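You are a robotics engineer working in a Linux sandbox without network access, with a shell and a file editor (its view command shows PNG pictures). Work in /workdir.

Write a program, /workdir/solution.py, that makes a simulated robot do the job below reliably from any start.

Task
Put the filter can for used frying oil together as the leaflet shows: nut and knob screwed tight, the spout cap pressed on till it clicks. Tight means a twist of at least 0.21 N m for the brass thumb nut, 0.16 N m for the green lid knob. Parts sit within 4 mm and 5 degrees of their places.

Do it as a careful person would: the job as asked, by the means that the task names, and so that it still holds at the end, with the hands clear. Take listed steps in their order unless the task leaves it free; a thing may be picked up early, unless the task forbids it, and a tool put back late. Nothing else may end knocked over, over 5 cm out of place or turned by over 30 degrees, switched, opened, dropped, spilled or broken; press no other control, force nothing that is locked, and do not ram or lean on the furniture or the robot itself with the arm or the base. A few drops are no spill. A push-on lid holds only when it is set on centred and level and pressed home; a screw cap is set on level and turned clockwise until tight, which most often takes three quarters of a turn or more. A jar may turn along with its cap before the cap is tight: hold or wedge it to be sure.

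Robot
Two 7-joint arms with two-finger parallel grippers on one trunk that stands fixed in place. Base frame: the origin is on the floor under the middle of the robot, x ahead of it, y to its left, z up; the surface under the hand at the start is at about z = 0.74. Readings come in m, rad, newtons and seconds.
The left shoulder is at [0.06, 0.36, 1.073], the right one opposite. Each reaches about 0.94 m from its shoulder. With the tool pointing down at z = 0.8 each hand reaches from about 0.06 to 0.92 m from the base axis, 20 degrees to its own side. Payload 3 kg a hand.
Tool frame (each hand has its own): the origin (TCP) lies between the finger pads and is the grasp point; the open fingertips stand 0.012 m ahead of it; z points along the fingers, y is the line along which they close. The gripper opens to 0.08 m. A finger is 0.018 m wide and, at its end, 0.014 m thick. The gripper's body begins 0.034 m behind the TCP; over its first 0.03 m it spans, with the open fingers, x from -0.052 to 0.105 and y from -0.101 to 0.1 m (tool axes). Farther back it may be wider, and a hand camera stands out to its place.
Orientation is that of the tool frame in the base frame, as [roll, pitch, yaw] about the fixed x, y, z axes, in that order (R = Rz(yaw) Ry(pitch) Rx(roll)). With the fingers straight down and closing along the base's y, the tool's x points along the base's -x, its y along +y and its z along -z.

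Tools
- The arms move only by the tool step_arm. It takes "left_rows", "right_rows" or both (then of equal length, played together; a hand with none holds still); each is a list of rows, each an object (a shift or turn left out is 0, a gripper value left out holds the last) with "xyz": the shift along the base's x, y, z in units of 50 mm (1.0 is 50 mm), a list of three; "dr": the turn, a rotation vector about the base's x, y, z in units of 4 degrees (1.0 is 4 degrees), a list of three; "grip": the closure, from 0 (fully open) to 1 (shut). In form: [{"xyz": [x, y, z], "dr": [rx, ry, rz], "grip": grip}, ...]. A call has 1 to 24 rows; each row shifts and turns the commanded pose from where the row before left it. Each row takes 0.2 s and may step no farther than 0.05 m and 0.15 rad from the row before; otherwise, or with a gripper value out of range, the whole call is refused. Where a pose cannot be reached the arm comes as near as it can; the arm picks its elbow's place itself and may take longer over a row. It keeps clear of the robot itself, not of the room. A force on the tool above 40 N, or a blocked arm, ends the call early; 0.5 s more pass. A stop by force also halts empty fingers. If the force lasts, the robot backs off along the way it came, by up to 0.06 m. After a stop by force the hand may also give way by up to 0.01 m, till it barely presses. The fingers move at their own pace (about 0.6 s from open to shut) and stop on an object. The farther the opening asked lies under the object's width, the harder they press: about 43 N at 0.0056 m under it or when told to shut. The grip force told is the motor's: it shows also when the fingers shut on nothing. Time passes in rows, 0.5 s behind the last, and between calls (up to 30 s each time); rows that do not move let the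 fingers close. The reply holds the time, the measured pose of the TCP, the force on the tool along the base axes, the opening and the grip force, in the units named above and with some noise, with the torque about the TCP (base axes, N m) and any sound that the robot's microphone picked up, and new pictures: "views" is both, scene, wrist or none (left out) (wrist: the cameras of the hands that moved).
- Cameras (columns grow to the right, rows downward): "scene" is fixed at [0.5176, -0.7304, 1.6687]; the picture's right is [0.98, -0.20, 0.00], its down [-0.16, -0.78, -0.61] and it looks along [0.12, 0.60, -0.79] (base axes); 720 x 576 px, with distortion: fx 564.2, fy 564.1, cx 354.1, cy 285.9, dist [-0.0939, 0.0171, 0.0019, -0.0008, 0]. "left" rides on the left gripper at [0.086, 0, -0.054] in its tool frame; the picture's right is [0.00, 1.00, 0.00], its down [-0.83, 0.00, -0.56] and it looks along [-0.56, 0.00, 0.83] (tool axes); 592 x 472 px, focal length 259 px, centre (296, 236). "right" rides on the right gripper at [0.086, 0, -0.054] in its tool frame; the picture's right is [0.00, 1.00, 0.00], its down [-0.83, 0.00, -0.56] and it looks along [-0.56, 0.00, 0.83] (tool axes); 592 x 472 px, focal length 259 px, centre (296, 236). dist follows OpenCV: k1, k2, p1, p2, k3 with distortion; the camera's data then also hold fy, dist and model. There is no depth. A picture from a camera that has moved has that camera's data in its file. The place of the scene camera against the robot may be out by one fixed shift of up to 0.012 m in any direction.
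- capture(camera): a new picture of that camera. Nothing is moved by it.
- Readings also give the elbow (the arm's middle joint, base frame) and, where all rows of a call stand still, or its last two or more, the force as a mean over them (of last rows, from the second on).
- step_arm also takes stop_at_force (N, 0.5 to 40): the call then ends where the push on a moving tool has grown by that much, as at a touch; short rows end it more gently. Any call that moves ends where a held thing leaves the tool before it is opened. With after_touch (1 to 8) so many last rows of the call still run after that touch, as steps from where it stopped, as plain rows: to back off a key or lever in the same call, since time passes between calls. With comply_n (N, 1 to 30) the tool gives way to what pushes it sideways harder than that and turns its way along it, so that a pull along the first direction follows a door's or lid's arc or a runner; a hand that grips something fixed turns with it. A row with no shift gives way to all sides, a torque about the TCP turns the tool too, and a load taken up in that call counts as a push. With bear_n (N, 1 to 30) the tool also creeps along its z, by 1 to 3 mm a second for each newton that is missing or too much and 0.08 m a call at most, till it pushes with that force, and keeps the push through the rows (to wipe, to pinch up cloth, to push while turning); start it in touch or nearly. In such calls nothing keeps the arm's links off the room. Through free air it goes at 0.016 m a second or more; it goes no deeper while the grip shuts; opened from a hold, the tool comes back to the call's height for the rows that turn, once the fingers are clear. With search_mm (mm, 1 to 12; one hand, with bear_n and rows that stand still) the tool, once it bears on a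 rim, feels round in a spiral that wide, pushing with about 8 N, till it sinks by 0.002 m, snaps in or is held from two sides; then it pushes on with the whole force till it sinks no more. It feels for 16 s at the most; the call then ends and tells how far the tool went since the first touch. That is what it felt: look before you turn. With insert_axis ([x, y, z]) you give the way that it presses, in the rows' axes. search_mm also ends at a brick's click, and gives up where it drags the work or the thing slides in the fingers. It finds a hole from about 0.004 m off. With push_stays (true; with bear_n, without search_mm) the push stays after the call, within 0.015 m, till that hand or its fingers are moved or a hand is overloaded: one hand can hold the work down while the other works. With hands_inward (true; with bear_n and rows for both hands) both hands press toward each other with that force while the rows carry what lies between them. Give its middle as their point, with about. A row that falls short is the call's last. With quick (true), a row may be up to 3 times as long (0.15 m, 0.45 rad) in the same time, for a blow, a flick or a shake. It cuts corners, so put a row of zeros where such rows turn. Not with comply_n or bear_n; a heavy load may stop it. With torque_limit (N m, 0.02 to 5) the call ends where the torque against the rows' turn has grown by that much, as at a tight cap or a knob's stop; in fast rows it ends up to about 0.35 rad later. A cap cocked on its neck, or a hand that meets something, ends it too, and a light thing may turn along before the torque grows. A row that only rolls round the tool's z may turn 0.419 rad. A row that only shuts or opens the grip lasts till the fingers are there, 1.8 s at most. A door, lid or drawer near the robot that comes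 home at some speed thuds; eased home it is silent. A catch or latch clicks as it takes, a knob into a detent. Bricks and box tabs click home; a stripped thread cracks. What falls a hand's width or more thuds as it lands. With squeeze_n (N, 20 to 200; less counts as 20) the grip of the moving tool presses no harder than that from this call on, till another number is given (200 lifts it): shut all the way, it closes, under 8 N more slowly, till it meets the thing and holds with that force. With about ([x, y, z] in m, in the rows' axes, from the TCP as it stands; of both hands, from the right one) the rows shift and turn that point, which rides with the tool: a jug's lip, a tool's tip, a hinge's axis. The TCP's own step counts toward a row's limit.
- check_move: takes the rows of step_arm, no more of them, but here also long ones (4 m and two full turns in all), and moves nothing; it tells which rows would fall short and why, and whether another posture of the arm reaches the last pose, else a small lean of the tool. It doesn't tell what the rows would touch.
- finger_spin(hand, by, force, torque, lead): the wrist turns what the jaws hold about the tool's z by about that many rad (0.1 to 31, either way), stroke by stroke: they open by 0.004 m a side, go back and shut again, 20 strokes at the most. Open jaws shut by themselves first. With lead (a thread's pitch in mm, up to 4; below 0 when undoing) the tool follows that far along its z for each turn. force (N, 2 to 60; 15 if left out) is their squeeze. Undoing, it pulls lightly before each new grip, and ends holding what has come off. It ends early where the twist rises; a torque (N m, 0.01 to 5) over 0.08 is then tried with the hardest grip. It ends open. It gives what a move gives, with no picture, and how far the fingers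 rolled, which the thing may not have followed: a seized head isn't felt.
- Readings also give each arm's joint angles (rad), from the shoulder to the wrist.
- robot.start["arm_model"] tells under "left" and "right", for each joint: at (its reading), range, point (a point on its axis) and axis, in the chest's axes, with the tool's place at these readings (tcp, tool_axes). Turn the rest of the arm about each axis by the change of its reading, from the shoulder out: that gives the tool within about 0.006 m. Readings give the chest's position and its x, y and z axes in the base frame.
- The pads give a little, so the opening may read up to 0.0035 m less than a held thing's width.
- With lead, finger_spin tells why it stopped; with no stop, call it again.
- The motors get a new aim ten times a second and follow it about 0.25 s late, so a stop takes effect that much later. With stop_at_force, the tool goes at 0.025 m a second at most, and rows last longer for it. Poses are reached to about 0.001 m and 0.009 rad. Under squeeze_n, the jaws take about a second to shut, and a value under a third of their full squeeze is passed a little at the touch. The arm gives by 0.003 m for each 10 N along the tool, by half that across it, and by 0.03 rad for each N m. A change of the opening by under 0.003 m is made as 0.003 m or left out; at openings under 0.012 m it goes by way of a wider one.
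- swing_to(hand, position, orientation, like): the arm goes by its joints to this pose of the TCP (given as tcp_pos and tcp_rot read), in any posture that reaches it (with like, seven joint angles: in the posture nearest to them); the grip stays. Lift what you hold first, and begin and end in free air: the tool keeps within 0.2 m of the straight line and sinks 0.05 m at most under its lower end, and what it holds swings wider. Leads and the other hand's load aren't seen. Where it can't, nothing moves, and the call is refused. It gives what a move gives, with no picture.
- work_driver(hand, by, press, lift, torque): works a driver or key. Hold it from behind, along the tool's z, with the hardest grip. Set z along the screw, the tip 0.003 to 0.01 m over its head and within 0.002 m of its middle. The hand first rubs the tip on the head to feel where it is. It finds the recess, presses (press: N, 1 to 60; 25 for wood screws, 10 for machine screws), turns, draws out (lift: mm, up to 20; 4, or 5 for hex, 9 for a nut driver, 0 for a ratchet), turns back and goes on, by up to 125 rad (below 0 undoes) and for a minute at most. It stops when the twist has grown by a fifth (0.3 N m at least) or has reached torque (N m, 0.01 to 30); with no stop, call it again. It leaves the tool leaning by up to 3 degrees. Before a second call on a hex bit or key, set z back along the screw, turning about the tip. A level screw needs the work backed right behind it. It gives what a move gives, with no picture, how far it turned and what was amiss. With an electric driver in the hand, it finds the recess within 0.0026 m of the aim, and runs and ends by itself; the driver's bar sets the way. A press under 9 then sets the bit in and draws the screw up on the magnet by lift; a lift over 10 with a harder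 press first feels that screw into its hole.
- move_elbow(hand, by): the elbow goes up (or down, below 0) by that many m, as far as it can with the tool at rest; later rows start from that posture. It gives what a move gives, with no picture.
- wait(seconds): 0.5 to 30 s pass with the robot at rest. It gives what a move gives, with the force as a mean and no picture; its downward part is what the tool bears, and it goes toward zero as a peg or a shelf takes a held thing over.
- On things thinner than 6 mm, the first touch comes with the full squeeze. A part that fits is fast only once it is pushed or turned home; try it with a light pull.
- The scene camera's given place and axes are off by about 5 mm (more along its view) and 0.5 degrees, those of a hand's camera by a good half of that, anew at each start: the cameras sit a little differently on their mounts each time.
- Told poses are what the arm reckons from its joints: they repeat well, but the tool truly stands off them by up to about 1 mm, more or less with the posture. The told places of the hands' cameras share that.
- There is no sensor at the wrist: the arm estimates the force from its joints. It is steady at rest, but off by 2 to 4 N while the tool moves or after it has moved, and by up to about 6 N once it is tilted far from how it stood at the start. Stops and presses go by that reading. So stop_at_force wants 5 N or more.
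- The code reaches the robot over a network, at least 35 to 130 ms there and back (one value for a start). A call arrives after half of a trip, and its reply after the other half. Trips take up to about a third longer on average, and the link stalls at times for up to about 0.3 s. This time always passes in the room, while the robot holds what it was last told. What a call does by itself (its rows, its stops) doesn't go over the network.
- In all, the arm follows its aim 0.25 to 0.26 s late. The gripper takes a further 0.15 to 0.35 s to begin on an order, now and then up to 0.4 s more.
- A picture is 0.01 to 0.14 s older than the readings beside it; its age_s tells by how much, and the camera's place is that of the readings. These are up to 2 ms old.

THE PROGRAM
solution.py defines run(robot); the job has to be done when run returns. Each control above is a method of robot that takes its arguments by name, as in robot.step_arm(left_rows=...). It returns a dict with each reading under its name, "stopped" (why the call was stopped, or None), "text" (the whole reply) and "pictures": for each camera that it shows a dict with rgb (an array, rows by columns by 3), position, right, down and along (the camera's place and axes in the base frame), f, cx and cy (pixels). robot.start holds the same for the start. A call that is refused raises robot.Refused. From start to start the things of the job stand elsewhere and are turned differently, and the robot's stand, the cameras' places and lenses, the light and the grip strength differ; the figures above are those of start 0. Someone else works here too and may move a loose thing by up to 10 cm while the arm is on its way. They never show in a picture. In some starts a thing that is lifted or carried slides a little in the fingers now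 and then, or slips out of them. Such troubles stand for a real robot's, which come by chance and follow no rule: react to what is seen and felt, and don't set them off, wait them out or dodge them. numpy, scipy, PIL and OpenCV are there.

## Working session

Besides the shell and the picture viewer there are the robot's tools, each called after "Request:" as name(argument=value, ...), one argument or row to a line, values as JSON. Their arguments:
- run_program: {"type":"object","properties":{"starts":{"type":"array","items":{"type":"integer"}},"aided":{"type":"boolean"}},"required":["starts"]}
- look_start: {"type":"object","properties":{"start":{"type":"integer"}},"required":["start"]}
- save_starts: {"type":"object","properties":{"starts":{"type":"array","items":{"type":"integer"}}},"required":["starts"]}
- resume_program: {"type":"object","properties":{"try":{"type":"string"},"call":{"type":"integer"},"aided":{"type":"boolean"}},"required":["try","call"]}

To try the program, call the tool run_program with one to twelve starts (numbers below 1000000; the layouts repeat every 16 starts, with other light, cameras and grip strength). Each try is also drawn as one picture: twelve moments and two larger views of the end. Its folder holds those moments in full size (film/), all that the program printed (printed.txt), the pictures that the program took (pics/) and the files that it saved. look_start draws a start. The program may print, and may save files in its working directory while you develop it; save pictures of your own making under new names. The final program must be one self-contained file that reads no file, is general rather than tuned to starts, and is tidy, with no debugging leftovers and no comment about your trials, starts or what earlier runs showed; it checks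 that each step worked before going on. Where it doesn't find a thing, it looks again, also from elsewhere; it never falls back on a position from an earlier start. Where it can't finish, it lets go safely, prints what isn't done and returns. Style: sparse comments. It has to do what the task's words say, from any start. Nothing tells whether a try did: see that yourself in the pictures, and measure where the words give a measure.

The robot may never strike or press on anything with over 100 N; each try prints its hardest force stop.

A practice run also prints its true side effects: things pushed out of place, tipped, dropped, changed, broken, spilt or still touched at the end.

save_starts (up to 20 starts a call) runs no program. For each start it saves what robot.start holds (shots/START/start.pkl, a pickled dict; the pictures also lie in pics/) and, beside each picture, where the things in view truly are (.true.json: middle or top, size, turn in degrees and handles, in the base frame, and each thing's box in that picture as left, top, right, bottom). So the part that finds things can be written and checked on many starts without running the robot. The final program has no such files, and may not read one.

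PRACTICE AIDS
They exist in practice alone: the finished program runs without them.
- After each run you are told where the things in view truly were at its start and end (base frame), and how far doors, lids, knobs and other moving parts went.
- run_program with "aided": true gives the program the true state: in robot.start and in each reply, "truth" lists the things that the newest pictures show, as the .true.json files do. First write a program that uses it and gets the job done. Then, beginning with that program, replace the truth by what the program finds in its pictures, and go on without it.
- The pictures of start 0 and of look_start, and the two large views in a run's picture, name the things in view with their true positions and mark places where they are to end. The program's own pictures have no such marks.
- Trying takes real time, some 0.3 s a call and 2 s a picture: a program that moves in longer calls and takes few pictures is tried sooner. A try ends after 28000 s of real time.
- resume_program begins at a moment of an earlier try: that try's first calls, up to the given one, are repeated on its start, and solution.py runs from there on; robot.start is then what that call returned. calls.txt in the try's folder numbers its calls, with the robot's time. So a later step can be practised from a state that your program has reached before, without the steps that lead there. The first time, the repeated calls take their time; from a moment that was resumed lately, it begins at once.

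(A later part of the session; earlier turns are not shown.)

```bash
cd /workdir; wc -l src/*.py; grep -h "strokes\|END\|STOP" runs/047_*/dbg.txt | head -120
```

```text
   99 src/a_base.py
  102 src/b_parts.py
  215 src/c_camera.py
   63 src/d_fit.py
  248 src/e_find.py
  153 src/f_arm.py
  182 src/g_scene.py
  268 src/h_plan.py
  626 src/i_job.py
 1956 total
[514 c248 v28 r840]   strokes L8@876.0 L8@877.1 L8@876.2 L8@874.6 L8@874.7 L8@872.9 L8@872.4 L8@871.7 L8@870.3 L8@870.2 s16@870.1*7 s16@865.7*13 s16@869.9 s16@870.3*9
[826 c409 v52 r1201]   strokes L8@948.5 L8@948.2 L8@948.3 L8@946.4 L8@947.5 s16@945.5*7 s16@946.5*6
[1127 c547 v75 r1639] END bowl [ 0.8  1.7 -0. ] 0 | cartridge [ 0.8  0.7 -0. ] 0 | nut [ 0.8  1.7 -0. ] 0 | sieve [-0.2  0.7 -0.5] 0 | lid [-0.2  0.7 -0.5] 0 | knob [-0.2  0.7  0. ] 0 | cap [-0. -0. -0.] 0 cpu 119 elbow y max 0.3662
[486 c226 v28 r740]   strokes L8@876.0 L8@876.2 L8@875.8 L8@874.8 L8@873.5 L8@874.2 L8@872.8 L8@871.4 L8@870.5 L8@870.2 s16@870.0*7 s16@870.0 s16@870.0*9
[813 c396 v52 r1133]   strokes L8@948.8 L8@948.9 L8@947.6 L8@947.6 L8@946.9 s16@945.3*6 s16@947.1*6
[1016 c504 v68 r1378] END bowl [ 0.1  1.7 -0. ] 0 | cartridge [ 0.1  1.7 -0. ] 0 | nut [ 0.1  1.7 -0. ] 0 | sieve [ 0.1  0.7 -0.5] 0 | lid [ 0.1  0.7 -0.5] 0 | knob [0.1 0.7 0. ] 0 | cap [-0.4 -0.7 -0. ] 0 cpu 83 elbow y max 0.366
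[186 c68 v17 r560] STOP stopped in row 16 (left hand): the held thing left the tool; the commanded pose is now the measured one
[792 c331 v57 r1753]   strokes L8@875.3 L8@877.6 L8@876.5 L8@875.6 L8@874.9 L8@873.2 L8@872.8 L8@871.8 L8@871.0*20 L8@870.8 s16@870.7*6 s16@870.9*6
[1153 c517 v86 r2241]   strokes L8@948.1 L8@949.3 L8@948.1 L8@948.0 L8@947.0 s16@947.2*6 s16@947.3*9
[1515 c675 v114 r2722] END bowl [ 1.   0.7 -0. ] 0 | cartridge [ 2.   0.7 -0. ] 0 | nut [ 1.   0.7 -0. ] 0 | sieve [ 1.  -0.3 -0.5] 0 | lid [ 1.  -0.3 -0.5] 0 | knob [ 1.  -0.3  0. ] 0 | cap [ 0.9  0.2 -0. ] 0 cpu 566 elbow y max 0.3731
[212 c94 v19 r380] STOP stopped in row 24 (right hand): the held thing left the tool; the commanded pose is now the measured one
[355 c147 v30 r598] STOP stopped in row 14 (left hand): the held thing left the tool; the commanded pose is now the measured one
[787 c336 v50 r1170]   strokes L8@875.8 L8@877.2*23 L8@876.2 L8@875.6 L8@874.8 L8@873.9 L8@873.1 L8@872.6*7 L8@871.6 L8@870.7 L8@870.1 s16@869.5*11 s16@869.9*6
[1134 c515 v75 r1674]   strokes L8@955.6 L8@948.7*9 L8@947.6 L8@948.6 L8@947.2 L8@946.5 s16@946.7*7 s16@945.4*13
[1294 c599 v89 r1932] END bowl [-0.1 -0.3 -0. ] 0 | cartridge [ 0.9 -0.3 -0. ] 180 | nut [-0.1 -0.3 -0. ] 0 | sieve [ 0.9 -2.3 -0.5] 0 | lid [-0.1 -1.3 -0.5] 0 | knob [-0.1 -1.3  0. ] 0 | cap [-0.6 -0.7 -0. ] 0 cpu 175 elbow y max 0.3781
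[107 c49 v11 r242] STOP stopped in row 6 (left hand): the held thing left the tool; the commanded pose is now the measured one
[572 c280 v39 r871]   strokes L8@875.8 L8@877.2 L8@876.2 L8@875.2 L8@874.6 L8@873.2 L8@872.9 L8@871.9 L8@870.2 L8@870.1 s16@870.1*13 s16@870.1*6
[883 c450 v63 r1232]   strokes L8@953.7 L8@949.1 L8@948.2 L8@947.5 L8@946.8 s16@946.7*6 s16@945.2*10
[1160 c593 v86 r1672] END bowl [ 2.  -0.3 -0. ] 0 | cartridge [ 2.  -1.3 -0. ] 0 | nut [ 2.  -0.3 -0. ] 0 | sieve [ 1.  -0.3 -0.5] 0 | lid [ 1.  -0.3 -0.5] 0 | knob [ 1.  -0.3  0. ] 0 | cap [ 0.1 -0.8 -0. ] 0 cpu 129 elbow y max 0.3663
[818 c351 v48 r1210]   strokes L8@875.6 L8@877.2 L8@876.5 L8@875.9 L8@873.9 L8@873.6 L8@872.5 L8@871.1 L8@870.9 L8@870.7 s16@870.5*6 s16@870.3 s16@870.6*6
[1215 c554 v77 r1764]   strokes L8@947.8 L8@948.7 L8@947.5 L8@947.2 L8@946.5 s16@946.7*6 s16@947.2*6
[1729 c775 v112 r2443] END bowl [ 1.9  0.7 -0. ] 0 | cartridge [ 1.9  0.7 -0. ] 0 | nut [ 1.9  0.7 -0. ] 0 | sieve [ 0.9  0.7 -0.5] 0 | lid [-0.1  0.7 -0.5] 0 | knob [-0.1  0.7  0. ] 0 | cap [ 0.4 -0.7 -0. ] 0 cpu 347 elbow y max 0.372
[254 c121 v27 r489] STOP stopped in row 11 (right hand): the held thing left the tool; the commanded pose is now the measured one
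[376 c169 v38 r674] STOP stopped in row 4 (right hand): the held thing left the tool; the commanded pose is now the measured one
[494 c214 v49 r836] STOP stopped in row 7 (right hand): the held thing left the tool; the commanded pose is now the measured one
[773 c311 v71 r1309] STOP stopped in row 19 (left hand): the held thing left the tool; the commanded pose is now the measured one
[1099 c453 v83 r1830]   strokes L8@875.7 L8@877.9 L8@876.4 L8@875.8 L8@874.5 L8@873.8 L8@873.7 L8@872.2 L8@871.6 L8@870.3 s16@870.2*6 s16@870.1*6
[1507 c657 v112 r2336]   strokes L8@948.7 L8@948.8 L8@948.5 L8@946.7 L8@947.5 s16@947.1*7 s16@947.3*6
[1685 c759 v128 r2598] END bowl [ 1.  -1.3 -0. ] 0 | cartridge [ 1.  -1.3 -0. ] 0 | nut [ 1.  -1.3 -0. ] 0 | sieve [-0.  -0.3 -0.5] 0 | lid [-0.  -0.3 -0.5] 0 | knob [-0.  -0.3  0. ] 0 | cap [-0.9 -0.8 -0. ] 0 cpu 478 elbow y max 0.4051
[627 c292 v38 r910]   strokes L8@875.5 L8@877.9 L8@876.2 L8@874.9 L8@875.0 L8@873.5 L8@873.3 L8@871.5 L8@871.6 L8@870.2 s16@870.6*6 s16@869.8*7
[684 c324 v45 r961] STOP stopped in row 7 (right hand): the held thing left the tool; the commanded pose is now the measured one
[784 c372 v56 r1070] STOP stopped in row 9 (right hand): the held thing left the tool; the commanded pose is now the measured one
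[958 c463 v74 r1240] STOP stopped in row 6 (right hand): the held thing left the tool; the commanded pose is now the measured one
[1281 c623 v94 r1757]   strokes L8@948.0 L8@948.7 L8@948.4 L8@947.8 L8@946.9 s16@945.2 s16@947.6*7 s16@947.0 s16@946.1*6
[1350 c657 v103 r1826] STOP stopped in row 7 (left hand): the held thing left the tool; the commanded pose is now the measured one
[1783 c847 v137 r2413] END bowl [ 2.  -0.3 -0. ] 0 | cartridge [ 2.  -0.3 -0. ] 0 | nut [ 2.  -0.3 -0. ] 0 | sieve [-0.  -0.3 -0.5] 0 | lid [-0.   0.7 -0.5] 0 | knob [-0.   0.7  0. ] 0 | cap [-0.9 -0.8 -0. ] 0 cpu 278 elbow y max 0.4651
[243 c118 v24 r413] STOP stopped in row 6 (left hand): the held thing left the tool; the commanded pose is now the measured one
[352 c163 v35 r546] STOP stopped in row 4 (left hand): the held thing left the tool; the commanded pose is now the measured one
[460 c207 v45 r685] STOP stopped in row 6 (left hand): the held thing left the tool; the commanded pose is now the measured one
[959 c428 v74 r1249]   strokes L8@879.4 L8@876.7 L8@876.4 L8@875.9 L8@874.2 L8@872.7 L8@872.5 L8@871.5 L8@871.6*6 L8@869.7*23 L8@870.5 s16@869.8*7 s16@870.0*5
[1288 c608 v98 r1752]   strokes L8@949.2 L8@948.9 L8@948.0 L8@947.5 L8@947.5*12 L8@947.4 s16@947.2*6 s16@946.1*6
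[1469 c708 v114 r1995] END bowl [ 1.1  0.7 -0. ] 0 | cartridge [ 1.1  0.7 -0. ] 0 | nut [ 1.1  0.7 -0. ] 0 | sieve [ 0.1 -0.3 -0.5] 0 | lid [ 0.1 -0.3 -0.5] 0 | knob [ 0.1 -0.3  0. ] 0 | cap [ 0.4 -0.5 -0. ] 0 cpu 211 elbow y max 0.4272
[107 c46 v10 r272] STOP stopped in row 6 (left hand): the held thing left the tool; the commanded pose is now the measured one
[621 c297 v38 r995]   strokes L8@875.4 L8@877.3 L8@875.8 L8@875.7 L8@873.7 L8@873.7 L8@872.5 L8@872.6 L8@871.1 L8@870.9 s16@870.2 s16@870.5 s16@870.7*6 s16@870.4 s16@870.7*6
[968 c486 v62 r1431]   strokes L8@948.0 L8@948.7*11 L8@948.0 L8@948.0 L8@947.3 L8@948.0*8 s16@946.7 s16@946.5*11 s16@945.3 s16@947.0*8
[1271 c634 v85 r1883] END bowl [ 1.8 -0.3 -0. ] 0 | cartridge [ 1.8  0.7 -0. ] 0 | nut [ 1.8 -0.3 -0. ] 0 | sieve [ 0.8 -0.3 -0.5] 0 | lid [ 0.8 -0.3 -0.5] 0 | knob [ 0.8 -0.3  0. ] 0 | cap [-0.7 -0.5 -0. ] 0 cpu 163 elbow y max 0.3661
[576 c275 v33 r911]   strokes L8@876.4 L8@876.6 L8@876.0 L8@875.5 L8@874.8 L8@873.3 L8@872.4 L8@872.2 L8@870.3 L8@870.5 s16@870.4*7 s16@870.1 s16@870.1*10
[694 c335 v46 r1025] STOP stopped in row 1 (left hand): the force on the tool passed its limit at 40 N (the readings are from after the stop); the commanded pose is now the mea
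[987 c482 v62 r1375]   strokes L8@948.8*10 L8@949.0 L8@948.0 L8@947.0 L8@947.0 L8@946.9 s16@946.3*7 s16@947.4*11
[1164 c577 v78 r1699] END bowl [ 1.9 -0.3 -0. ] 0 | cartridge [ 2.9 -1.3 -0. ] 0 | nut [ 1.9 -0.3 -0. ] 0 | sieve [ 0.9 -0.3 -0.5] 0 | lid [ 0.9  0.7 -0.5] 0 | knob [0.9 0.7 0. ] 0 | cap [ 1.6 -0.5 -0. ] 0 cpu 137 elbow y max 0.4208
[505 c235 v28 r807]   strokes L8@875.0 L8@877.6 L8@876.2 L8@876.1 L8@874.5 L8@873.8 L8@872.6 L8@871.8 L8@870.7 L8@870.4 s16@870.4 s16@870.4*4 s16@870.5*6
[897 c435 v57 r1273]   strokes L8@948.9 L8@949.1 L8@948.1 L8@947.3 L8@947.4*15 s16@946.8*6 s16@946.8*7
[1413 c650 v92 r2127] END bowl [ 0.4 -0.2 -0. ] 0 | cartridge [ 1.4 -0.2 -0. ] 0 | nut [ 0.4 -0.2 -0. ] 0 | sieve [ 0.4 -0.2 -0.5] 0 | lid [-0.6 -0.2 -0.5] 0 | knob [-0.6 -0.2  0. ] 0 | cap [-1.6 -0.7 -0. ] 0 cpu 269 elbow y max 0.37
```

```bash
cd /workdir; ls runs | tail -15; cat runs/047_start79/printed.txt | head -60; grep -n -i "stop" runs/047_start79/dbg.txt | head
```

```text
044_start62
045_start62
046_start62
047_start62
047_start68
047_start70
047_start71
047_start72
047_start73
047_start74
047_start75
047_start76
047_start78
047_start79
047_start80
The can is put together.
68:[694 c335 v46 r1025] STOP stopped in row 1 (left hand): the force on the tool passed its limit at 40 N (the readings are from after the stop); the commanded pose is now the mea
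```

```bash
cd /workdir; sed -n 55,80p runs/047_start79/dbg.txt | cut -c1-260; sed -n 328,340p runs/047_start79/calls.txt | cut -c1-300
```

```text
[604 c286 v37 r943]   plan right lean 0 cost 1.4
[619 c290 v38 r952]   loose err [ 0.2 -0.1  0. ] tilt 0.3/0 q [0.53, 0.77, 0.61]
[631 c301 v40 r964]   load hold [-0.2 57.2 17.9] -0.2 seen [-0.2 57.2 17.9] -0.2 true [ 0.3 57.5 17.5] tilt 0.7/1 q 0.62 op 3.1 F 37.6
[631 c301 v40 r964] PUT_IN RIGHT
[638 c304 v41 r974]   load hold [-0.2 57.2 18.1] -0.1 seen [-0.2 57.2 18.1] -0.1 true [-0.  56.8 17.8] tilt 0.2/0 q 0.5 op 3.1 F 38.2
[638 c304 v41 r975]   level bowl [649.6 142.5 819.1] err [ 0.6  0.7 -0.9] tilt 0.2/0 q [0.78]
[643 c307 v41 r980]   lowered to [ 0.5  0.1 18.5] F [-1.6  1.1  2.8]
[647 c310 v41 r983] CHECK_FITTED RIGHT SIEVE
[657 c314 v43 r991]   FITTED sieve [ 1.9 -0.3 -0.5] 0
[657 c314 v43 r991] PICK LID
[674 c321 v45 r1008]   loose err [-0.3  0.4 -0.4] tilt 0.4/0 q [0.78, 0.78]
[674 c321 v45 r1008]   plan left lean 0 cost 0.0
[684 c325 v46 r1015]   loose err [ 0.2  0.4 -0.7] tilt 0.2/0 q [0.8, 0.72, 0.82]
[694 c335 v46 r1025] STOP stopped in row 1 (left hand): the force on the tool passed its limit at 40 N (the readings are from after the stop); the commanded pose is now the mea
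[698 c338 v48 r1032]   load hold [-0.7  0.  11.6] 0.1 seen [-0.7  0.  11.6] 0.1 true [-0.9  0.2 10.3] tilt 0.3/0 q 0.67 op 25.2 F 37.5
[698 c338 v48 r1032] PUT_IN LEFT
[704 c340 v49 r1040]   load hold [-0.9  0.  11.5] -0.2 seen [-0.9  0.  11.5] -0.2 true [-0.9  0.6  9.5] tilt 0.4/0 q 0.75 op 25.2 F 38.1
[704 c340 v49 r1040]   level sieve [649.1 141.4 875.8] err [ 0.1 -0.6  0.3] tilt 0.1/0 q [0.68]
[716 c350 v49 r1052]   lowered to [ 0.6 -0.5 -1.5] F [0.2 0.5 1.6]
[719 c353 v49 r1055] CHECK_FITTED LEFT LID
[727 c357 v51 r1061]   FITTED lid [ 2.9 -0.3 -0.5] 0
[727 c357 v51 r1061] PICK KNOB
[750 c364 v53 r1089]   loose err [-0.3  0.1 -0.2] tilt 80.8/78 q [0.51, 0.5]
[750 c364 v53 r1091]   plan right lean 55 cost 17.5
[771 c369 v54 r1105]   loose err [-0.3  0.2 -0.1] tilt 78.7/78 q [0.51, 0.51, 0.59]
[785 c382 v56 r1119]   load hold [-5.  -0.   3.6] 54.9 seen [-4.9  0.   4.6] 50.9 true [-4.3 -0.1  3.6] tilt 78.7/78 q 0.68 op 30.6 F 38.0
328 687.0 s step_arm
329 687.7 s step_arm
330 690.5 s step_arm
331 691.2 s step_arm
332 692.0 s step_arm
333 692.7 s step_arm
334 693.5 s step_arm
335 694.5 s step_arm
336 695.3 s step_arm
337 697.5 s step_arm
338 698.2 s step_arm
339 703.8 s step_arm
340 704.5 s step_arm
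```

```bash
cd /workdir; cat src/i_job.py
```

```text
MATES = {BOWL: CAN, CARTRIDGE: BOWL, NUT: BOWL, SIEVE: BOWL, LID: SIEVE, KNOB: LID, CAP: SPOUT}
# Where each hand looks from, first and while something is missing: x, y, turn inward, tip back and opening.
STATIONS = [[(0.56, 0.22, 0, 14, 0.08), (0.7, 0.24, 0, 14, 0.04), (0.53, 0.36, 0, 30, 0.06)],
            [(0.76, 0.17, 90, 14, 0.08), (0.55, 0.2, 90, 14, 0.08)],
            [(0.42, 0.05, 0, 14, 0.08), (0.62, 0.03, 0, 14, 0.08), (0.66, 0.38, 0, 14, 0.08)]]


def downward(R):
    """The way in which a held part slides between the pads, in the tool's frame."""
    return unit(R[2] * [-1, 0, -1])


def held_pose(part, hold, view):
    """The score and the pose, in the tool's frame, that the hand's camera makes of the held part."""
    view = copy(view)
    view.load = None
    p, R = view.tool
    give, lean = (2 * MM, (3 if grip_for(part, hold).reach else 0.5) * MM, 2 * MM), (0.04, 0.15, 0.04)
    found = []
    for turn, sink in product(vec(0, -8, 8) * DEG, vec(0, 4, 8, 12, 16) * MM):
        guess = hold.out_of(sink * downward(R), rot(turn * Y)).out_of(p, R)
        pose = fit(part, guess, [view], give=give, lean=lean, axes=R, reaches=(8, 6, 4, 3, 2, 2))
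        found.append((quality(part, pose, [view]) - 0.1 * bool(turn or sink), pose.into(p, R)))
    return max(found, key=lambda f: f[0])


class Job:
    def __init__(self, robot):
        readings = dict(robot.start)
        self.arms = {name: Arm(robot, name, readings) for name in SIDE}
        self.scene, self.calibrated = Scene(), False
        self.fastened, self.sightings, self.misses = set(), {}, 0

    def planner(self, part=None, arm=None):
        """A planner that keeps clear of all but the part and, for one arm, of the other hand."""
        clouds = [self.scene.cloud(part)]
        if arm:
            other = self.arms[OTHER[arm.name]]
            clouds.append(other.p + box_points(hand_boxes(other.opening), 5) @ other.R.T)
        return Planner(self.scene, np.vstack(clouds))

    # Getting about

    def over_can(self, arm, R):
        """The height of the tool at which the hand and its load just clear the can."""
        return self.scene.height() + 0.01 - (box_points(hand_boxes(arm.opening, arm.load)) @ R[2]).min()

    def travel(self, arm, p, R, within=3 * MM):
        """Goes up, across and down, as high as it takes to pass over everything."""
        boxes, levels = hand_boxes(arm.opening, arm.load), np.arange(max(arm.p[2], p[2]), 1.25, 0.015)
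        # The robot keeps its hands apart by itself if no way is well clear of the other one.
        for planner, level in product((self.planner(arm=arm), self.planner()), levels):
            stops = [(arm.p, arm.R), (flat(arm.p) + level * UP, arm.R), (flat(p) + level * UP, R)]
            if planner.tightness(arm.name, boxes, way(arm.name, stops[1], stops[2], 0.025), 0.01) < np.inf:
                break
        else:
            raise Trouble(f"the {arm.name} hand has no clear way")
        # Below the can's top the hand feels its way down, since things may have been moved.
        stops.append((flat(p) + np.clip(self.over_can(arm, R), p[2], level) * UP, R))
        stride = 0.025 if arm.load else 0.04
        poses = [pose for a, b in zip(stops, stops[1:]) for pose in way(arm.name, a, b, stride)]
        # Near the wall the elbow is raised on the way, before it can swing out.
        piece = 6 if self.scene.wall - p[1] < 0.3 else len(poses)
        for k in range(0, len(poses) - 1, piece):
            arm.follow(poses[k:k + piece + 1])
            arm.raise_elbow()
        if arm.p[2] > p[2] + 5 * MM and arm.feel(p - arm.p, 5 * MM, 9):
            arm.shift(0.04 * UP)
            raise Lost(f"something is in the {arm.name} hand's way")
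        arm.move(p, R, within)

    def park(self, arm):
        R = rot(-SIDE[arm.name] * 80 * DEG * UP) @ DOWN
        p = vec(0.62, 0.4 * SIDE[arm.name], self.over_can(arm, R) + 0.02 if arm.load else 1.15)
        if norm(arm.p - p) > 0.02:
            self.travel(arm, p, R, 0.02)

    def use(self, name):
        self.park(self.arms[OTHER[name]])
        return self.arms[name]

    # Looking

    def survey(self, views):
        """Looks over the whole table for the can and the loose parts, from more places if need be."""
        scene = self.scene
        self.sightings.clear()
        for stations in STATIONS:
            for name in [name for name in SIDE if not self.arms[name].load]:
                arm = self.use(name)
                for x, y, yaw, tip, opening in stations:
                    R = rot(-SIDE[name] * yaw * DEG * UP) @ rot(tip * DEG * Y) @ DOWN
                    self.travel(arm, vec(x, y * SIDE[name], 1.1), R, 0.02)
                    arm.grip(opening)
                    views.append(arm.look())
            if stations is STATIONS[1] and CAN in scene.poses:
                views += self.look_at(arm, scene.top(), scene.poses[scene.top()], 0.1)
            if not self.calibrated:
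                for arm in self.arms.values():
                    arm.camera.calibrate([view for view in views if view.camera is arm.camera])
                boards = [find_board(views, colour) for colour in ("purple board", "green board")]
                scene.boards, scene.leaflet = [b for b in boards if b is not None], find_leaflet(views)
                scene.front, scene.right, scene.wall = find_table(views)
                self.calibrated = True
            score = self.identify(views) or self.identify_unseated(views)
            if score > LIKE_ENOUGH + 0.07:
                return
        if not score and self.holder():
            self.put_down(self.use(self.holder().name))
        if not score or self.missing():
            raise Lost(f"the {'part' if score else 'can'} is not to be seen")

    def missing(self):
        return self.scene.due() not in [None, *self.scene.poses] and not self.holder()

    def identify_unseated(self, views):
        """Looks whether the can's top part has left its seat; if so, the job goes back to that part."""
        scene = self.scene
        fitted, poses = scene.fitted, scene.poses
        if scene.top() is not CAN:
            scene.fitted = fitted[:fitted.index(scene.top())]
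            score = self.identify(views)
            if score > LIKE_ENOUGH:
                return score
        scene.fitted, scene.poses = fitted, poses
        return 0

    def identify(self, views):
        """Finds the can and the loose parts; returns how sure the part that is due is, or 0 without the can."""
        scene, held = self.scene, self.holder() and self.holder().load.part
        top, wanted = scene.top(), scene.due()
        loose = [part for part in sorted(STEPS, key=lambda part: -part.radius)
                 if part not in scene.fitted and part not in self.fastened and part is not held]
        known, scene.poses, scores = scene.poses, {}, {}

        def find(part, least):
            if part not in scene.poses:
                scores[part], pose = scene.locate(part, views, known.get(part), part is wanted)
                scene.poses.update({part: pose} if scores[part] > least else {})

        for least, part in product((SURE, LIKE_ENOUGH), [top] + [part for part in loose if not part.small]):
            find(part, least)
        can = scene.poses.get(top)
        # The part whose turn it is may have come to rest on the can and hide its top.
        if not can and wanted in scene.poses and scene.rides(wanted):
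            can = scene.poses[wanted] if scene.poses[wanted].tilt() < 4 * DEG else known.get(top)
        if not can:
            scene.poses = known
            return 0
        self.note_can(can.foot, views)
        scene.poses.update({part: scene.seat(part) for part in self.fastened})
        for part in sorted((part for part in loose if part.small), key=lambda part: part is wanted):
            find(part, LIKE_ENOUGH)
        # What is out of sight is still kept clear of, and looked for first, where it was.
        scene.poses.update({part: known[part] for part in loose if part in known and part not in scene.poses})
        return max(scores[wanted], 0.01) if wanted in loose else 1

    def note_can(self, middle, views):
        scene = self.scene
        covers = [(part, Pose(flat(middle) + (TABLE + part.seat) * UP, UP)) for part in scene.fitted if not part.small]
        scene.spout = find_spout(flat(middle) + TABLE * UP, views, covers, scene.spout)
        scene.put_can(middle)

    def look_at(self, arm, part, pose, slant=0.55):
        """Two close pictures of the part from different sides."""
        planner, views = self.planner(arm=arm), []
        over_can = norm(flat(pose.foot - self.scene.seat(CAN).foot)) < 0.12 and pose.foot[2] > TABLE + 0.05
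        lowest = self.scene.height() + 0.02 if over_can or part is CAN else TABLE + 0.06
        for _ in range(2):
            vantage = planner.vantage(arm, part, pose, [view.eye for view in views], lowest, slant)
            if vantage is None:
                raise Trouble(f"the {arm.name} hand cannot get a look at the {part.name}")
            self.travel(arm, *vantage)
            views.append(arm.look())
        return views

    def check_seen(self, part, pose, views):
        others = self.scene.others(part)
        for view in views:
            found = support(part, pose, [view], others)
            if len(found) > 12 and found.mean() < 0.33:
                raise Lost(f"the {part.name} is not where it was", views[-1:])

    def measure_loose(self, part, views, anew):
        """Fits a part that lies about, where it was or, if anew, wherever and however it shows best."""
        scene, others = self.scene, self.scene.others(part)
        guess = scene.poses.pop(part)
        if anew:
            score, guess = scene.locate(part, views, guess)
            if score < LIKE_ENOUGH:
                raise Lost(f"the {part.name} is not where it was", views[-1:])
        pose = levelled(part, fit(part, guess, views, others, give=(0.005, 0.005, 0.003)), views, scene.ground, others)
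        self.check_seen(part, pose, views)
        scene.poses[part] = pose
        return pose

    def measure_level(self, part, guess, views):
        """Fits a part of the can that stands level at a known height."""
        others, rise = self.scene.others(part), (0.1 if part is SPOUT else 0.7) * MM
        pose = shift_to_fit(part, guess, views, others, 0.01)
        pose = fit(part, pose, views, others, give=(0.005, 0.005, rise), lean=(0.005,) * 3)
        self.check_seen(part, pose, views)
        return pose

    def measure_top(self, views):
        scene, top = self.scene, self.scene.top()
        scene.put_can(shift_to_fit(top, scene.poses[top], views, (), 0.01).foot)
        pose = self.measure_level(top, scene.poses[top], views)
        scene.put_can(pose.foot)
        return pose

    def measure_can(self, views):
        """Follows small shifts and turns of the can."""
        self.note_can(self.measure_top(views).foot, views)

    def measure_spout(self, views):
        scene = self.scene
        axis, others = scene.seat(CAN).foot, scene.others(SPOUT)
        guesses = [shift_to_fit(SPOUT, scene.seat(SPOUT).out_of(axis - turn @ axis, turn), views, others, 0.008)
                   for turn in rot(vec(0, -6, 6, -12, 12)[:, None] * DEG * UP)]
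        pose = self.measure_level(SPOUT, max(guesses, key=lambda guess: quality(SPOUT, guess, views, others)), views)
        scene.spout = unit(flat(pose.foot - axis))
        return pose

    def measure_mate(self, part, views):
        """Where the part is to go, by what it goes onto."""
        pose = self.measure_spout(views) if part is CAP else self.measure_top(views)
        return Pose(flat(pose.at(part.seat + GRIPS[part].meet - MATES[part].seat)) + (TABLE + part.seat) * UP, UP)

    def check_load(self, arm, view):
        """Follows the held part if it has slid in the fingers; returns whether the picture bears the hold out."""
        part, hold, seen = arm.load
        score, now = held_pose(part, seen, view)
        if score < 0.25:
            return False
        # One picture tells little of a small part's distance, so only its shift across the line of sight counts.
        across, down = unit(np.cross(Y, part.middle(seen) - LENS)), downward(arm.R)
        slid, share = (part.middle(now) - part.middle(seen)) @ across, down @ across
        if not part.small:
            arm.load = view.load = Load(part, now, now)
        elif abs(slid) > 1.3 * MM and abs(share) > 0.3:
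            axis = swing(seen.axis, now.axis) @ hold.axis if between(seen.axis, now.axis) > 9 * DEG else hold.axis
            middle = part.middle(hold) + slid / share * down
            arm.load = view.load = Load(part, Pose(middle - axis * part.height / 2, axis), now)
        return True

    # Taking up and putting down

    def holder(self):
        return next((arm for arm in self.arms.values() if arm.load), None)

    def placed(self, part):
        """Whether the part need not be taken up again; the cap must have clicked for that."""
        return self.scene.in_place(part) and (part is not CAP or part in self.fastened)

    def hand_for(self, part):
        """The hand that is to take the part or, if there is none, the one on its side."""
        plan = self.planner(part).take(part)
        return self.use(plan.name if plan else "left" if self.scene.poses[part].foot[1] > 0 else "right")

    def plan(self, part):
        plan = self.planner(part).take(part)
        if not plan:
            self.make_room(part)
            raise Lost(f"the can had to be moved for the {part.name}")
        return plan

    def close_in(self, arm, p, R, name):
        """Brings the open fingers round the thing from just behind it, feeling for anything in the way."""
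        arm.move(p - 0.03 * R[:, 2], R)
        if arm.feel(p - arm.p, 3 * MM) and norm(arm.p - p) > 2 * MM:
            arm.shift(-HOVER * R[:, 2])
            raise Lost(f"the fingers met something on their way to the {name}")
        arm.move(p, R)

    def clasp(self, arm, width, wide, name):
        arm.grip(0)
        if not max(0.6 * MM, width - 2.5 * MM) < arm.opening < width + 2.5 * MM:
            arm.grip(wide)
            arm.shift(-HOVER * arm.R[:, 2])
            raise Lost(f"the grip on the {name} is wrong")

    def take_handle(self, arm, shift):
        """Grips the can's handle so that the can may then slide by shift."""
        aim = self.planner().slide(shift, [arm.name])
        if aim is None:
            raise Trouble("the can's handle is out of reach")
        _, p, R = aim
        arm.grip(HANDLE_WIDE)
        self.travel(arm, p - HOVER * R[:, 2], R)
        self.close_in(arm, p, R, "handle")
        self.clasp(arm, HANDLE_WIDTH, HANDLE_WIDE, "handle")

    def leave_handle(self, arm):
        arm.grip(HANDLE_WIDE)
        arm.shift(-HOVER * arm.R[:, 2])

    def make_room(self, part):
        """Slides the can by its handle to the nearest place at which the part can be taken and put in."""
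< truncated lines 300-307 >
...take_handle(arm, shift)
        start = arm.p
        arm.feel(shift, 5 * MM, 18)
        scene.shift_can(arm.p - start)
        self.leave_handle(arm)

    def pick(self, part):
        scene = self.scene
        if part is CAP:
            arm = self.use("left" if scene.spout[1] > 0 else "right")
            arm.grip(0.08)
            views = self.look_at(arm, SPOUT, scene.seat(SPOUT))
            self.measure_can(views)
            self.measure_spout(views)
        arm = self.hand_for(part)
        arm.grip(0.08)
        views = self.look_at(arm, part, scene.poses[part])
        pose = self.measure_loose(part, views, anew=True)
        if self.placed(part) or scene.cocked(part):
            return
        _, name, hold, R = self.plan(part)
        arm, grip = self.use(name), grip_for(part, hold)
        p, R = tool_pose(hold, pose, R)
        self.travel(arm, p - HOVER * R[:, 2], R)
        arm.grip(grip.wide)
        pose = self.measure_loose(part, views + [arm.look()], anew=False)
        self.close_in(arm, *tool_pose(hold, pose, R), part.name)
        self.clasp(arm, grip.width, grip.wide, part.name)
        taken = pinched(part, scene.poses.pop(part).into(arm.p, arm.R))
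        hold = Pose(vec(taken.foot[0], pinched(part, hold).foot[1], taken.foot[2]), taken.axis)
        arm.load, self.misses = Load(part, hold, held_pose(part, hold, arm.look())[1]), 0
        arm.shift(0.035 * UP, 6 * MM)
        if not self.check_load(arm, arm.look()) or norm(part.middle(arm.load.hold) - part.middle(hold)) > 4.5 * MM:
            scene.poses[part] = pose
            self.set_down(arm)
            raise Trouble(f"the {part.name} slides in the fingers")

    def put_down(self, arm):
        """Leaves the held part between the arms, upright or as nearly so as the hand can turn it."""
        scene, (part, hold, _) = self.scene, arm.load
        planner = self.planner(part, arm)
        aim = (planner.put_down(arm.name, part, hold, planner.good_spots(part))[1]
               or planner.put_down(arm.name, part, hold, scene.free_spots(part))[1])
        if aim is None:
            raise Trouble(f"there is no room to put the {part.name} down")
        p, R = aim
        self.travel(arm, p + 0.03 * UP, R)
        spot = flat(part.middle(hold.out_of(p, R)))
        scene.poses[part] = Pose(spot + scene.ground(spot[None])[0] * UP, UP)
        self.set_down(arm)

    def set_down(self, arm):
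        part, hold, _ = arm.load
        arm.feel(-0.04 * UP, 2 * MM)
        arm.shift(0.5 * MM * UP)
        arm.grip(grip_for(part, hold).wide)
        arm.shift(-(HOVER if part.small else 2 * HOVER) * arm.R[:, 2])

    # Putting in

    def put_in(self, arm):
        """Sets the held part into its place; returns False if it is not held right for that."""
        scene, part = self.scene, arm.load.part
        grip, mate = GRIPS[part], MATES[part]
        R = self.planner(part).put_in(arm.name, part, arm.load.hold)[1]
        if R is None or self.misses > 1:
            return False
        views = [view for view in self.sightings.get(mate, []) if view.camera is arm.camera]
        if self.misses:
            views = self.look_at(arm, mate, scene.seat(mate))
            self.measure_mate(part, views)
        above = max(grip.meet + 0.025, (scene.height() + 0.014 - scene.seat(part).foot[2]) * (part is not CAP))
        self.travel(arm, *tool_pose(arm.load.hold, Pose(scene.seat(part).at(above), UP), R))
        if part is not CAP:
            return self.let_in(arm, views, above)
        # The other hand holds the can by its handle, so that it does not tip under the push on its spout.
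        # That may shift the can a little, so earlier pictures no longer count.
        other = self.arms[OTHER[arm.name]]
        self.take_handle(other, 0 * UP)
        try:
            return self.let_in(arm, [], above)
        finally:
            self.leave_handle(other)

    def let_in(self, arm, views, above):
        """Brings the held part from above its place into it; returns False if it has shifted too far for that."""
        scene, part = self.scene, arm.load.part
        grip = GRIPS[part]
        views.append(arm.look())
        if not self.check_load(arm, views[-1]) or abs(lean_of(arm.load.hold)) > grip.lean + 2 * DEG:
            return False
        seat = self.measure_mate(part, views)
        arm.sounds.clear()
        self.lower(arm, seat, above)
        if part in THREADS:
            scene.poses[part] = Pose(seat.at(grip.rest), UP)
            self.screw(arm, part)
            return True
        if part is CAP:
            self.press_home(arm)
        elif part is not CARTRIDGE:
            arm.shift(MM * UP)
        arm.grip(grip.wide)
        scene.poses[part] = seat
        arm.shift(0.04 * UP)
        return True

    def lower(self, arm, seat, above):
        """Lowers the held part onto its place, feeling for anything in the way."""
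        part, hold, _ = arm.load
        grip = GRIPS[part]

        def aim(height):
            return tool_pose(hold, Pose(seat.at(height), UP), arm.R)

        def height():
            return hold.out_of(arm.p, arm.R).foot[2] - seat.foot[2]

        # The hand cannot follow the cartridge to the bowl's floor: it is let go on the post.
        lands = part is not CARTRIDGE
        arm.move(*aim(above))
        touched = arm.feel(aim(grip.meet + 4 * MM)[0] - arm.p, 4 * MM)
        if not touched:
            arm.move(*aim(grip.meet + 4 * MM), within=0.25 * MM)
            touched = arm.feel((grip.rest - 8 * MM * lands - height()) * UP)
        short = height() > grip.rest + min(4 * MM, 0.55 * (grip.meet - grip.rest))
        if (short or lands and not touched) and not (part in THREADS and self.has_caught(arm)):
            arm.shift((above - height()) * UP)
            self.misses += 1
            raise Trouble(f"the {part.name} {'stops short of' if short else 'does not meet'} its place")

    def push_down(self, part):
        """Pushes on the high side of a cocked part with the shut fingers, down and a little inward."""
        scene, pose = self.scene, self.scene.poses[part]
        high = -unit(flat(pose.axis))
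        spot = pose.at(part.height) + (part.radius - 4 * MM) * frame(pose.axis, high)[:, 1] + 0.012 * UP
        course, depth = -UP - 0.3 * high, spot[2] - 0.014 - scene.seat(part).at(part.height)[2]
        options = [(strain(name, spot, R), name, R) for name, R in product(SIDE, rot(SPINS[:, None] * UP) @ DOWN)]
        _, name, R = min(options, key=lambda o: o[0])
        arm = self.use(name)
        arm.grip(0)
        self.travel(arm, spot - 0.015 * course, R, MM)
        arm.feel((depth + 0.015) * course, force=8)
        arm.shift(0.04 * UP)
        scene.poses[part] = scene.seat(part)
        return arm

    def has_caught(self, arm):
        """Lifts the held thumb screw a little; if what it goes onto comes along, lowers it again."""
        mate = MATES[arm.load.part]
        pose, start = self.scene.poses[mate], arm.p
        arm.shift(9 * MM * UP, 2 * MM)
        view = arm.look()
        lifted = max(quality(mate, Pose(pose.at(rise), UP), [view]) for rise in vec(4, 6, 8, 10) * MM)
        if lifted < quality(mate, pose, [view]):
            return False
        arm.feel(start - arm.p - 4 * MM * UP)
        return True

    def grip_screw(self, arm, part, middle, height, yaw):
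        """Takes hold of a thumb screw on its thread, from just above."""
        p, R = flat(middle) + (TABLE + part.seat + THREADS[part].held + height) * UP, rot(yaw * UP) @ DOWN
        arm.move(p + 4 * MM * UP, R, 2 * MM, 0.04)
        arm.raise_elbow()
        arm.move(p, R, 0.9 * MM)
        self.clasp(arm, GRIPS[part].width, GRIPS[part].wide, part.name)

    def reach_screw(self, part):
        """Brings an open hand round a thumb screw that is on its thread."""
        _, name, hold, R = self.plan(part)
        arm = self.use(name)
        p, R = tool_pose(hold, Pose(self.scene.poses[part].foot, UP), R)
        arm.grip(GRIPS[part].wide)
        self.travel(arm, p + HOVER * UP, R)
        self.close_in(arm, p + 4 * MM * UP, R, part.name)
        return arm

    def stroke(self, arm, part, count, angle, press, twist):
        """Turns the held thumb screw, pressing so that what is under it stays put; returns whether it felt tight."""
        arm.load = None
        stopped = arm.step([row()] * 3 + [row(turn=-angle * UP)] * count, torque_limit=twist, bear_n=press)
        # A hand that has slid down onto the bowl's rim feels a twist that is not the thread's.
        felt = "torque" in (stopped or "") and arm.p[2] > TABLE + part.seat + THREADS[part].held - 3.5 * MM
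        arm.grip(GRIPS[part].wide)
        arm.shift(0.012 * UP)
        return felt

    def screw(self, arm, part):
        """Runs the part down its thread, then tightens it in short strokes until it has twice felt tight."""
        thread, foot = THREADS[part], self.scene.poses[part].foot
        straight = bearing(foot - shoulder(arm.name)) + SIDE[arm.name] * ROLL_MIDDLE
        left, tight = 2 * np.pi * (foot[2] - TABLE - part.seat) / thread.lead, 0
        for _ in range(16):
            if left < 1:
                break
            if not arm.load:
                self.grip_screw(arm, part, foot, left * thread.lead / (2 * np.pi), straight + 2.2)
            room = ROLL_SPAN + SIDE[arm.name] * (arm.read("joint angles")[6] - ROLL_MIDDLE) - 0.1
            start = bearing(arm.R[:, 0])
            self.stroke(arm, part, int(np.clip(min(room, left) / (12 * DEG), 1, 21)), 12 * DEG, 8, thread.twist)
            left -= wrap(start - bearing(arm.R[:, 0]) - 2) + 2
        for k in range(16):
            # Every other stroke starts crosswise, which brings the part back to the middle.
            self.grip_screw(arm, part, foot, 0, straight + (0.63 if k % 2 else 2.2))
            overdue = np.clip(k - 3, 0, 5)
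            tight += self.stroke(arm, part, 10, 9 * DEG, 16 + 0.4 * overdue, thread.twist - 0.01 * overdue)
            if tight == 2:
                break
        arm.shift(0.04 * UP)
        self.scene.poses[part] = self.scene.seat(part)
        if tight < 2:
            raise Lost(f"the {part.name} does not get tight")
        self.fastened.add(part)

    def press_home(self, arm):
        """Pushes the cap down in small steps until it clicks."""
        start = arm.read("contact_force")[2]
        for _ in range(14):
            clicked = any("snap" in sound or "click" in sound for sound in arm.sounds)
            arm.step([row(-1.2 * MM * UP), row(), row()])
            if clicked:
                return self.fastened.add(CAP)
            if arm.read("contact_force")[2] - start > 30 and not arm.sounds:
                break
        arm.shift(0.04 * UP, 4 * MM)
        self.misses += 1
        raise Trouble("the cap does not click")

    def check_fitted(self, arm, part):
        """Looks whether the part sits level and at its height."""
        scene = self.scene
        views = self.look_at(arm, part, scene.poses[part])
        if part.small and part is not CAP:
            self.measure_can(views)
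        others = scene.others(part)
        pose = shift_to_fit(part, scene.poses[part], views, others, 0.008)
        pose = fit(part, pose, views, others, give=(0.005,) * 3, lean=(0.02 if part.small else 0.1,) * 3)
        self.check_seen(part, pose, views)
        scene.poses[part] = pose
        if not scene.in_place(part):
            # What has clicked or is tight must not be pulled at: it is looked for again instead.
            raise (Lost if part in self.fastened else Trouble)(f"the {part.name} does not sit right")
        if pose.foot[2] > TABLE + part.seat + 2.5 * MM:
            self.fastened.discard(part)
            raise Trouble(f"the {part.name} is not down yet")
        scene.fitted.append(part)
        scene.put_can(scene.poses[scene.top()].foot)
        self.sightings[scene.top()] = views

    def fit_part(self, part):
        scene, arm = self.scene, None
        for _ in range(14):
            if self.holder():
                arm = self.use(self.holder().name)
                if arm.load.part is not part or not self.put_in(arm):
                    self.put_down(arm)
            elif not self.placed(part):
                arm = self.push_down(part) if scene.cocked(part) else self.pick(part)
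            elif part in THREADS and part not in self.fastened:
                arm = self.reach_screw(part)
                self.screw(arm, part)
            else:
                return self.check_fitted(self.use(arm.name) if arm else self.hand_for(part), part)
        raise Trouble(f"the {part.name} is not in its place yet")

    def centre_lid(self):
        """Looks whether the play of the parts has left the lid off the can's axis, and draws it back by its knob."""
        scene, part = self.scene, KNOB
        for _ in range(4):
            arm = self.hand_for(part)
            arm.grip(0.08)
            views = self.look_at(arm, CAN, scene.poses[CAN], 0.9)
            lid = self.measure_level(LID, scene.poses[LID], views)
            scene.put_can(lid.foot)
            can = self.measure_level(CAN, scene.poses[CAN], views)
            off = flat(lid.foot - can.foot)
            if norm(off) < 1.8 * MM:
                return
            arm = self.reach_screw(part)
            yaw = min(bearing(off) + vec(1, -1) * np.pi / 2, key=lambda a: strain(arm.name, arm.p, rot(a * UP) @ DOWN))
            self.grip_screw(arm, part, can.foot, 0, yaw)
            arm.grip(GRIPS[part].wide)
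            arm.shift(0.04 * UP)
            scene.put_can(can.foot)
        raise Trouble("the lid does not stay in the middle")

    def work(self):
        """Tries each step a few times, looking anew when something is lost; returns whether all of them worked."""
        scene, tries, last = self.scene, Counter(), None
        while tries[scene.due()] < 12:
            tries[scene.due()] += 1
            try:
                if isinstance(last, Lost) or self.missing():
                    self.survey(getattr(last, "views", []))
                if not scene.due():
                    self.centre_lid()
                    return True
                self.fit_part(scene.due())
                last = None
            except Trouble as trouble:
                print(f"{(scene.due() or LID).name}: {trouble}")
                last = trouble
        return False

    def withdraw(self):
        for arm in sorted(self.arms.values(), key=lambda arm: not arm.load):
            try:
                if arm.load:
                    self.put_down(self.use(arm.name))
                self.park(arm)
            except Trouble as trouble:
                print(f"{arm.name} hand: {trouble}")


def run(robot):
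    job = Job(robot)
    done = job.work()
    job.withdraw()
    left = [part.name for part in STEPS if part not in job.scene.fitted] or ["centring the lid"]
    print("The can is put together." if done else "Not done: " + ", ".join(left))
```

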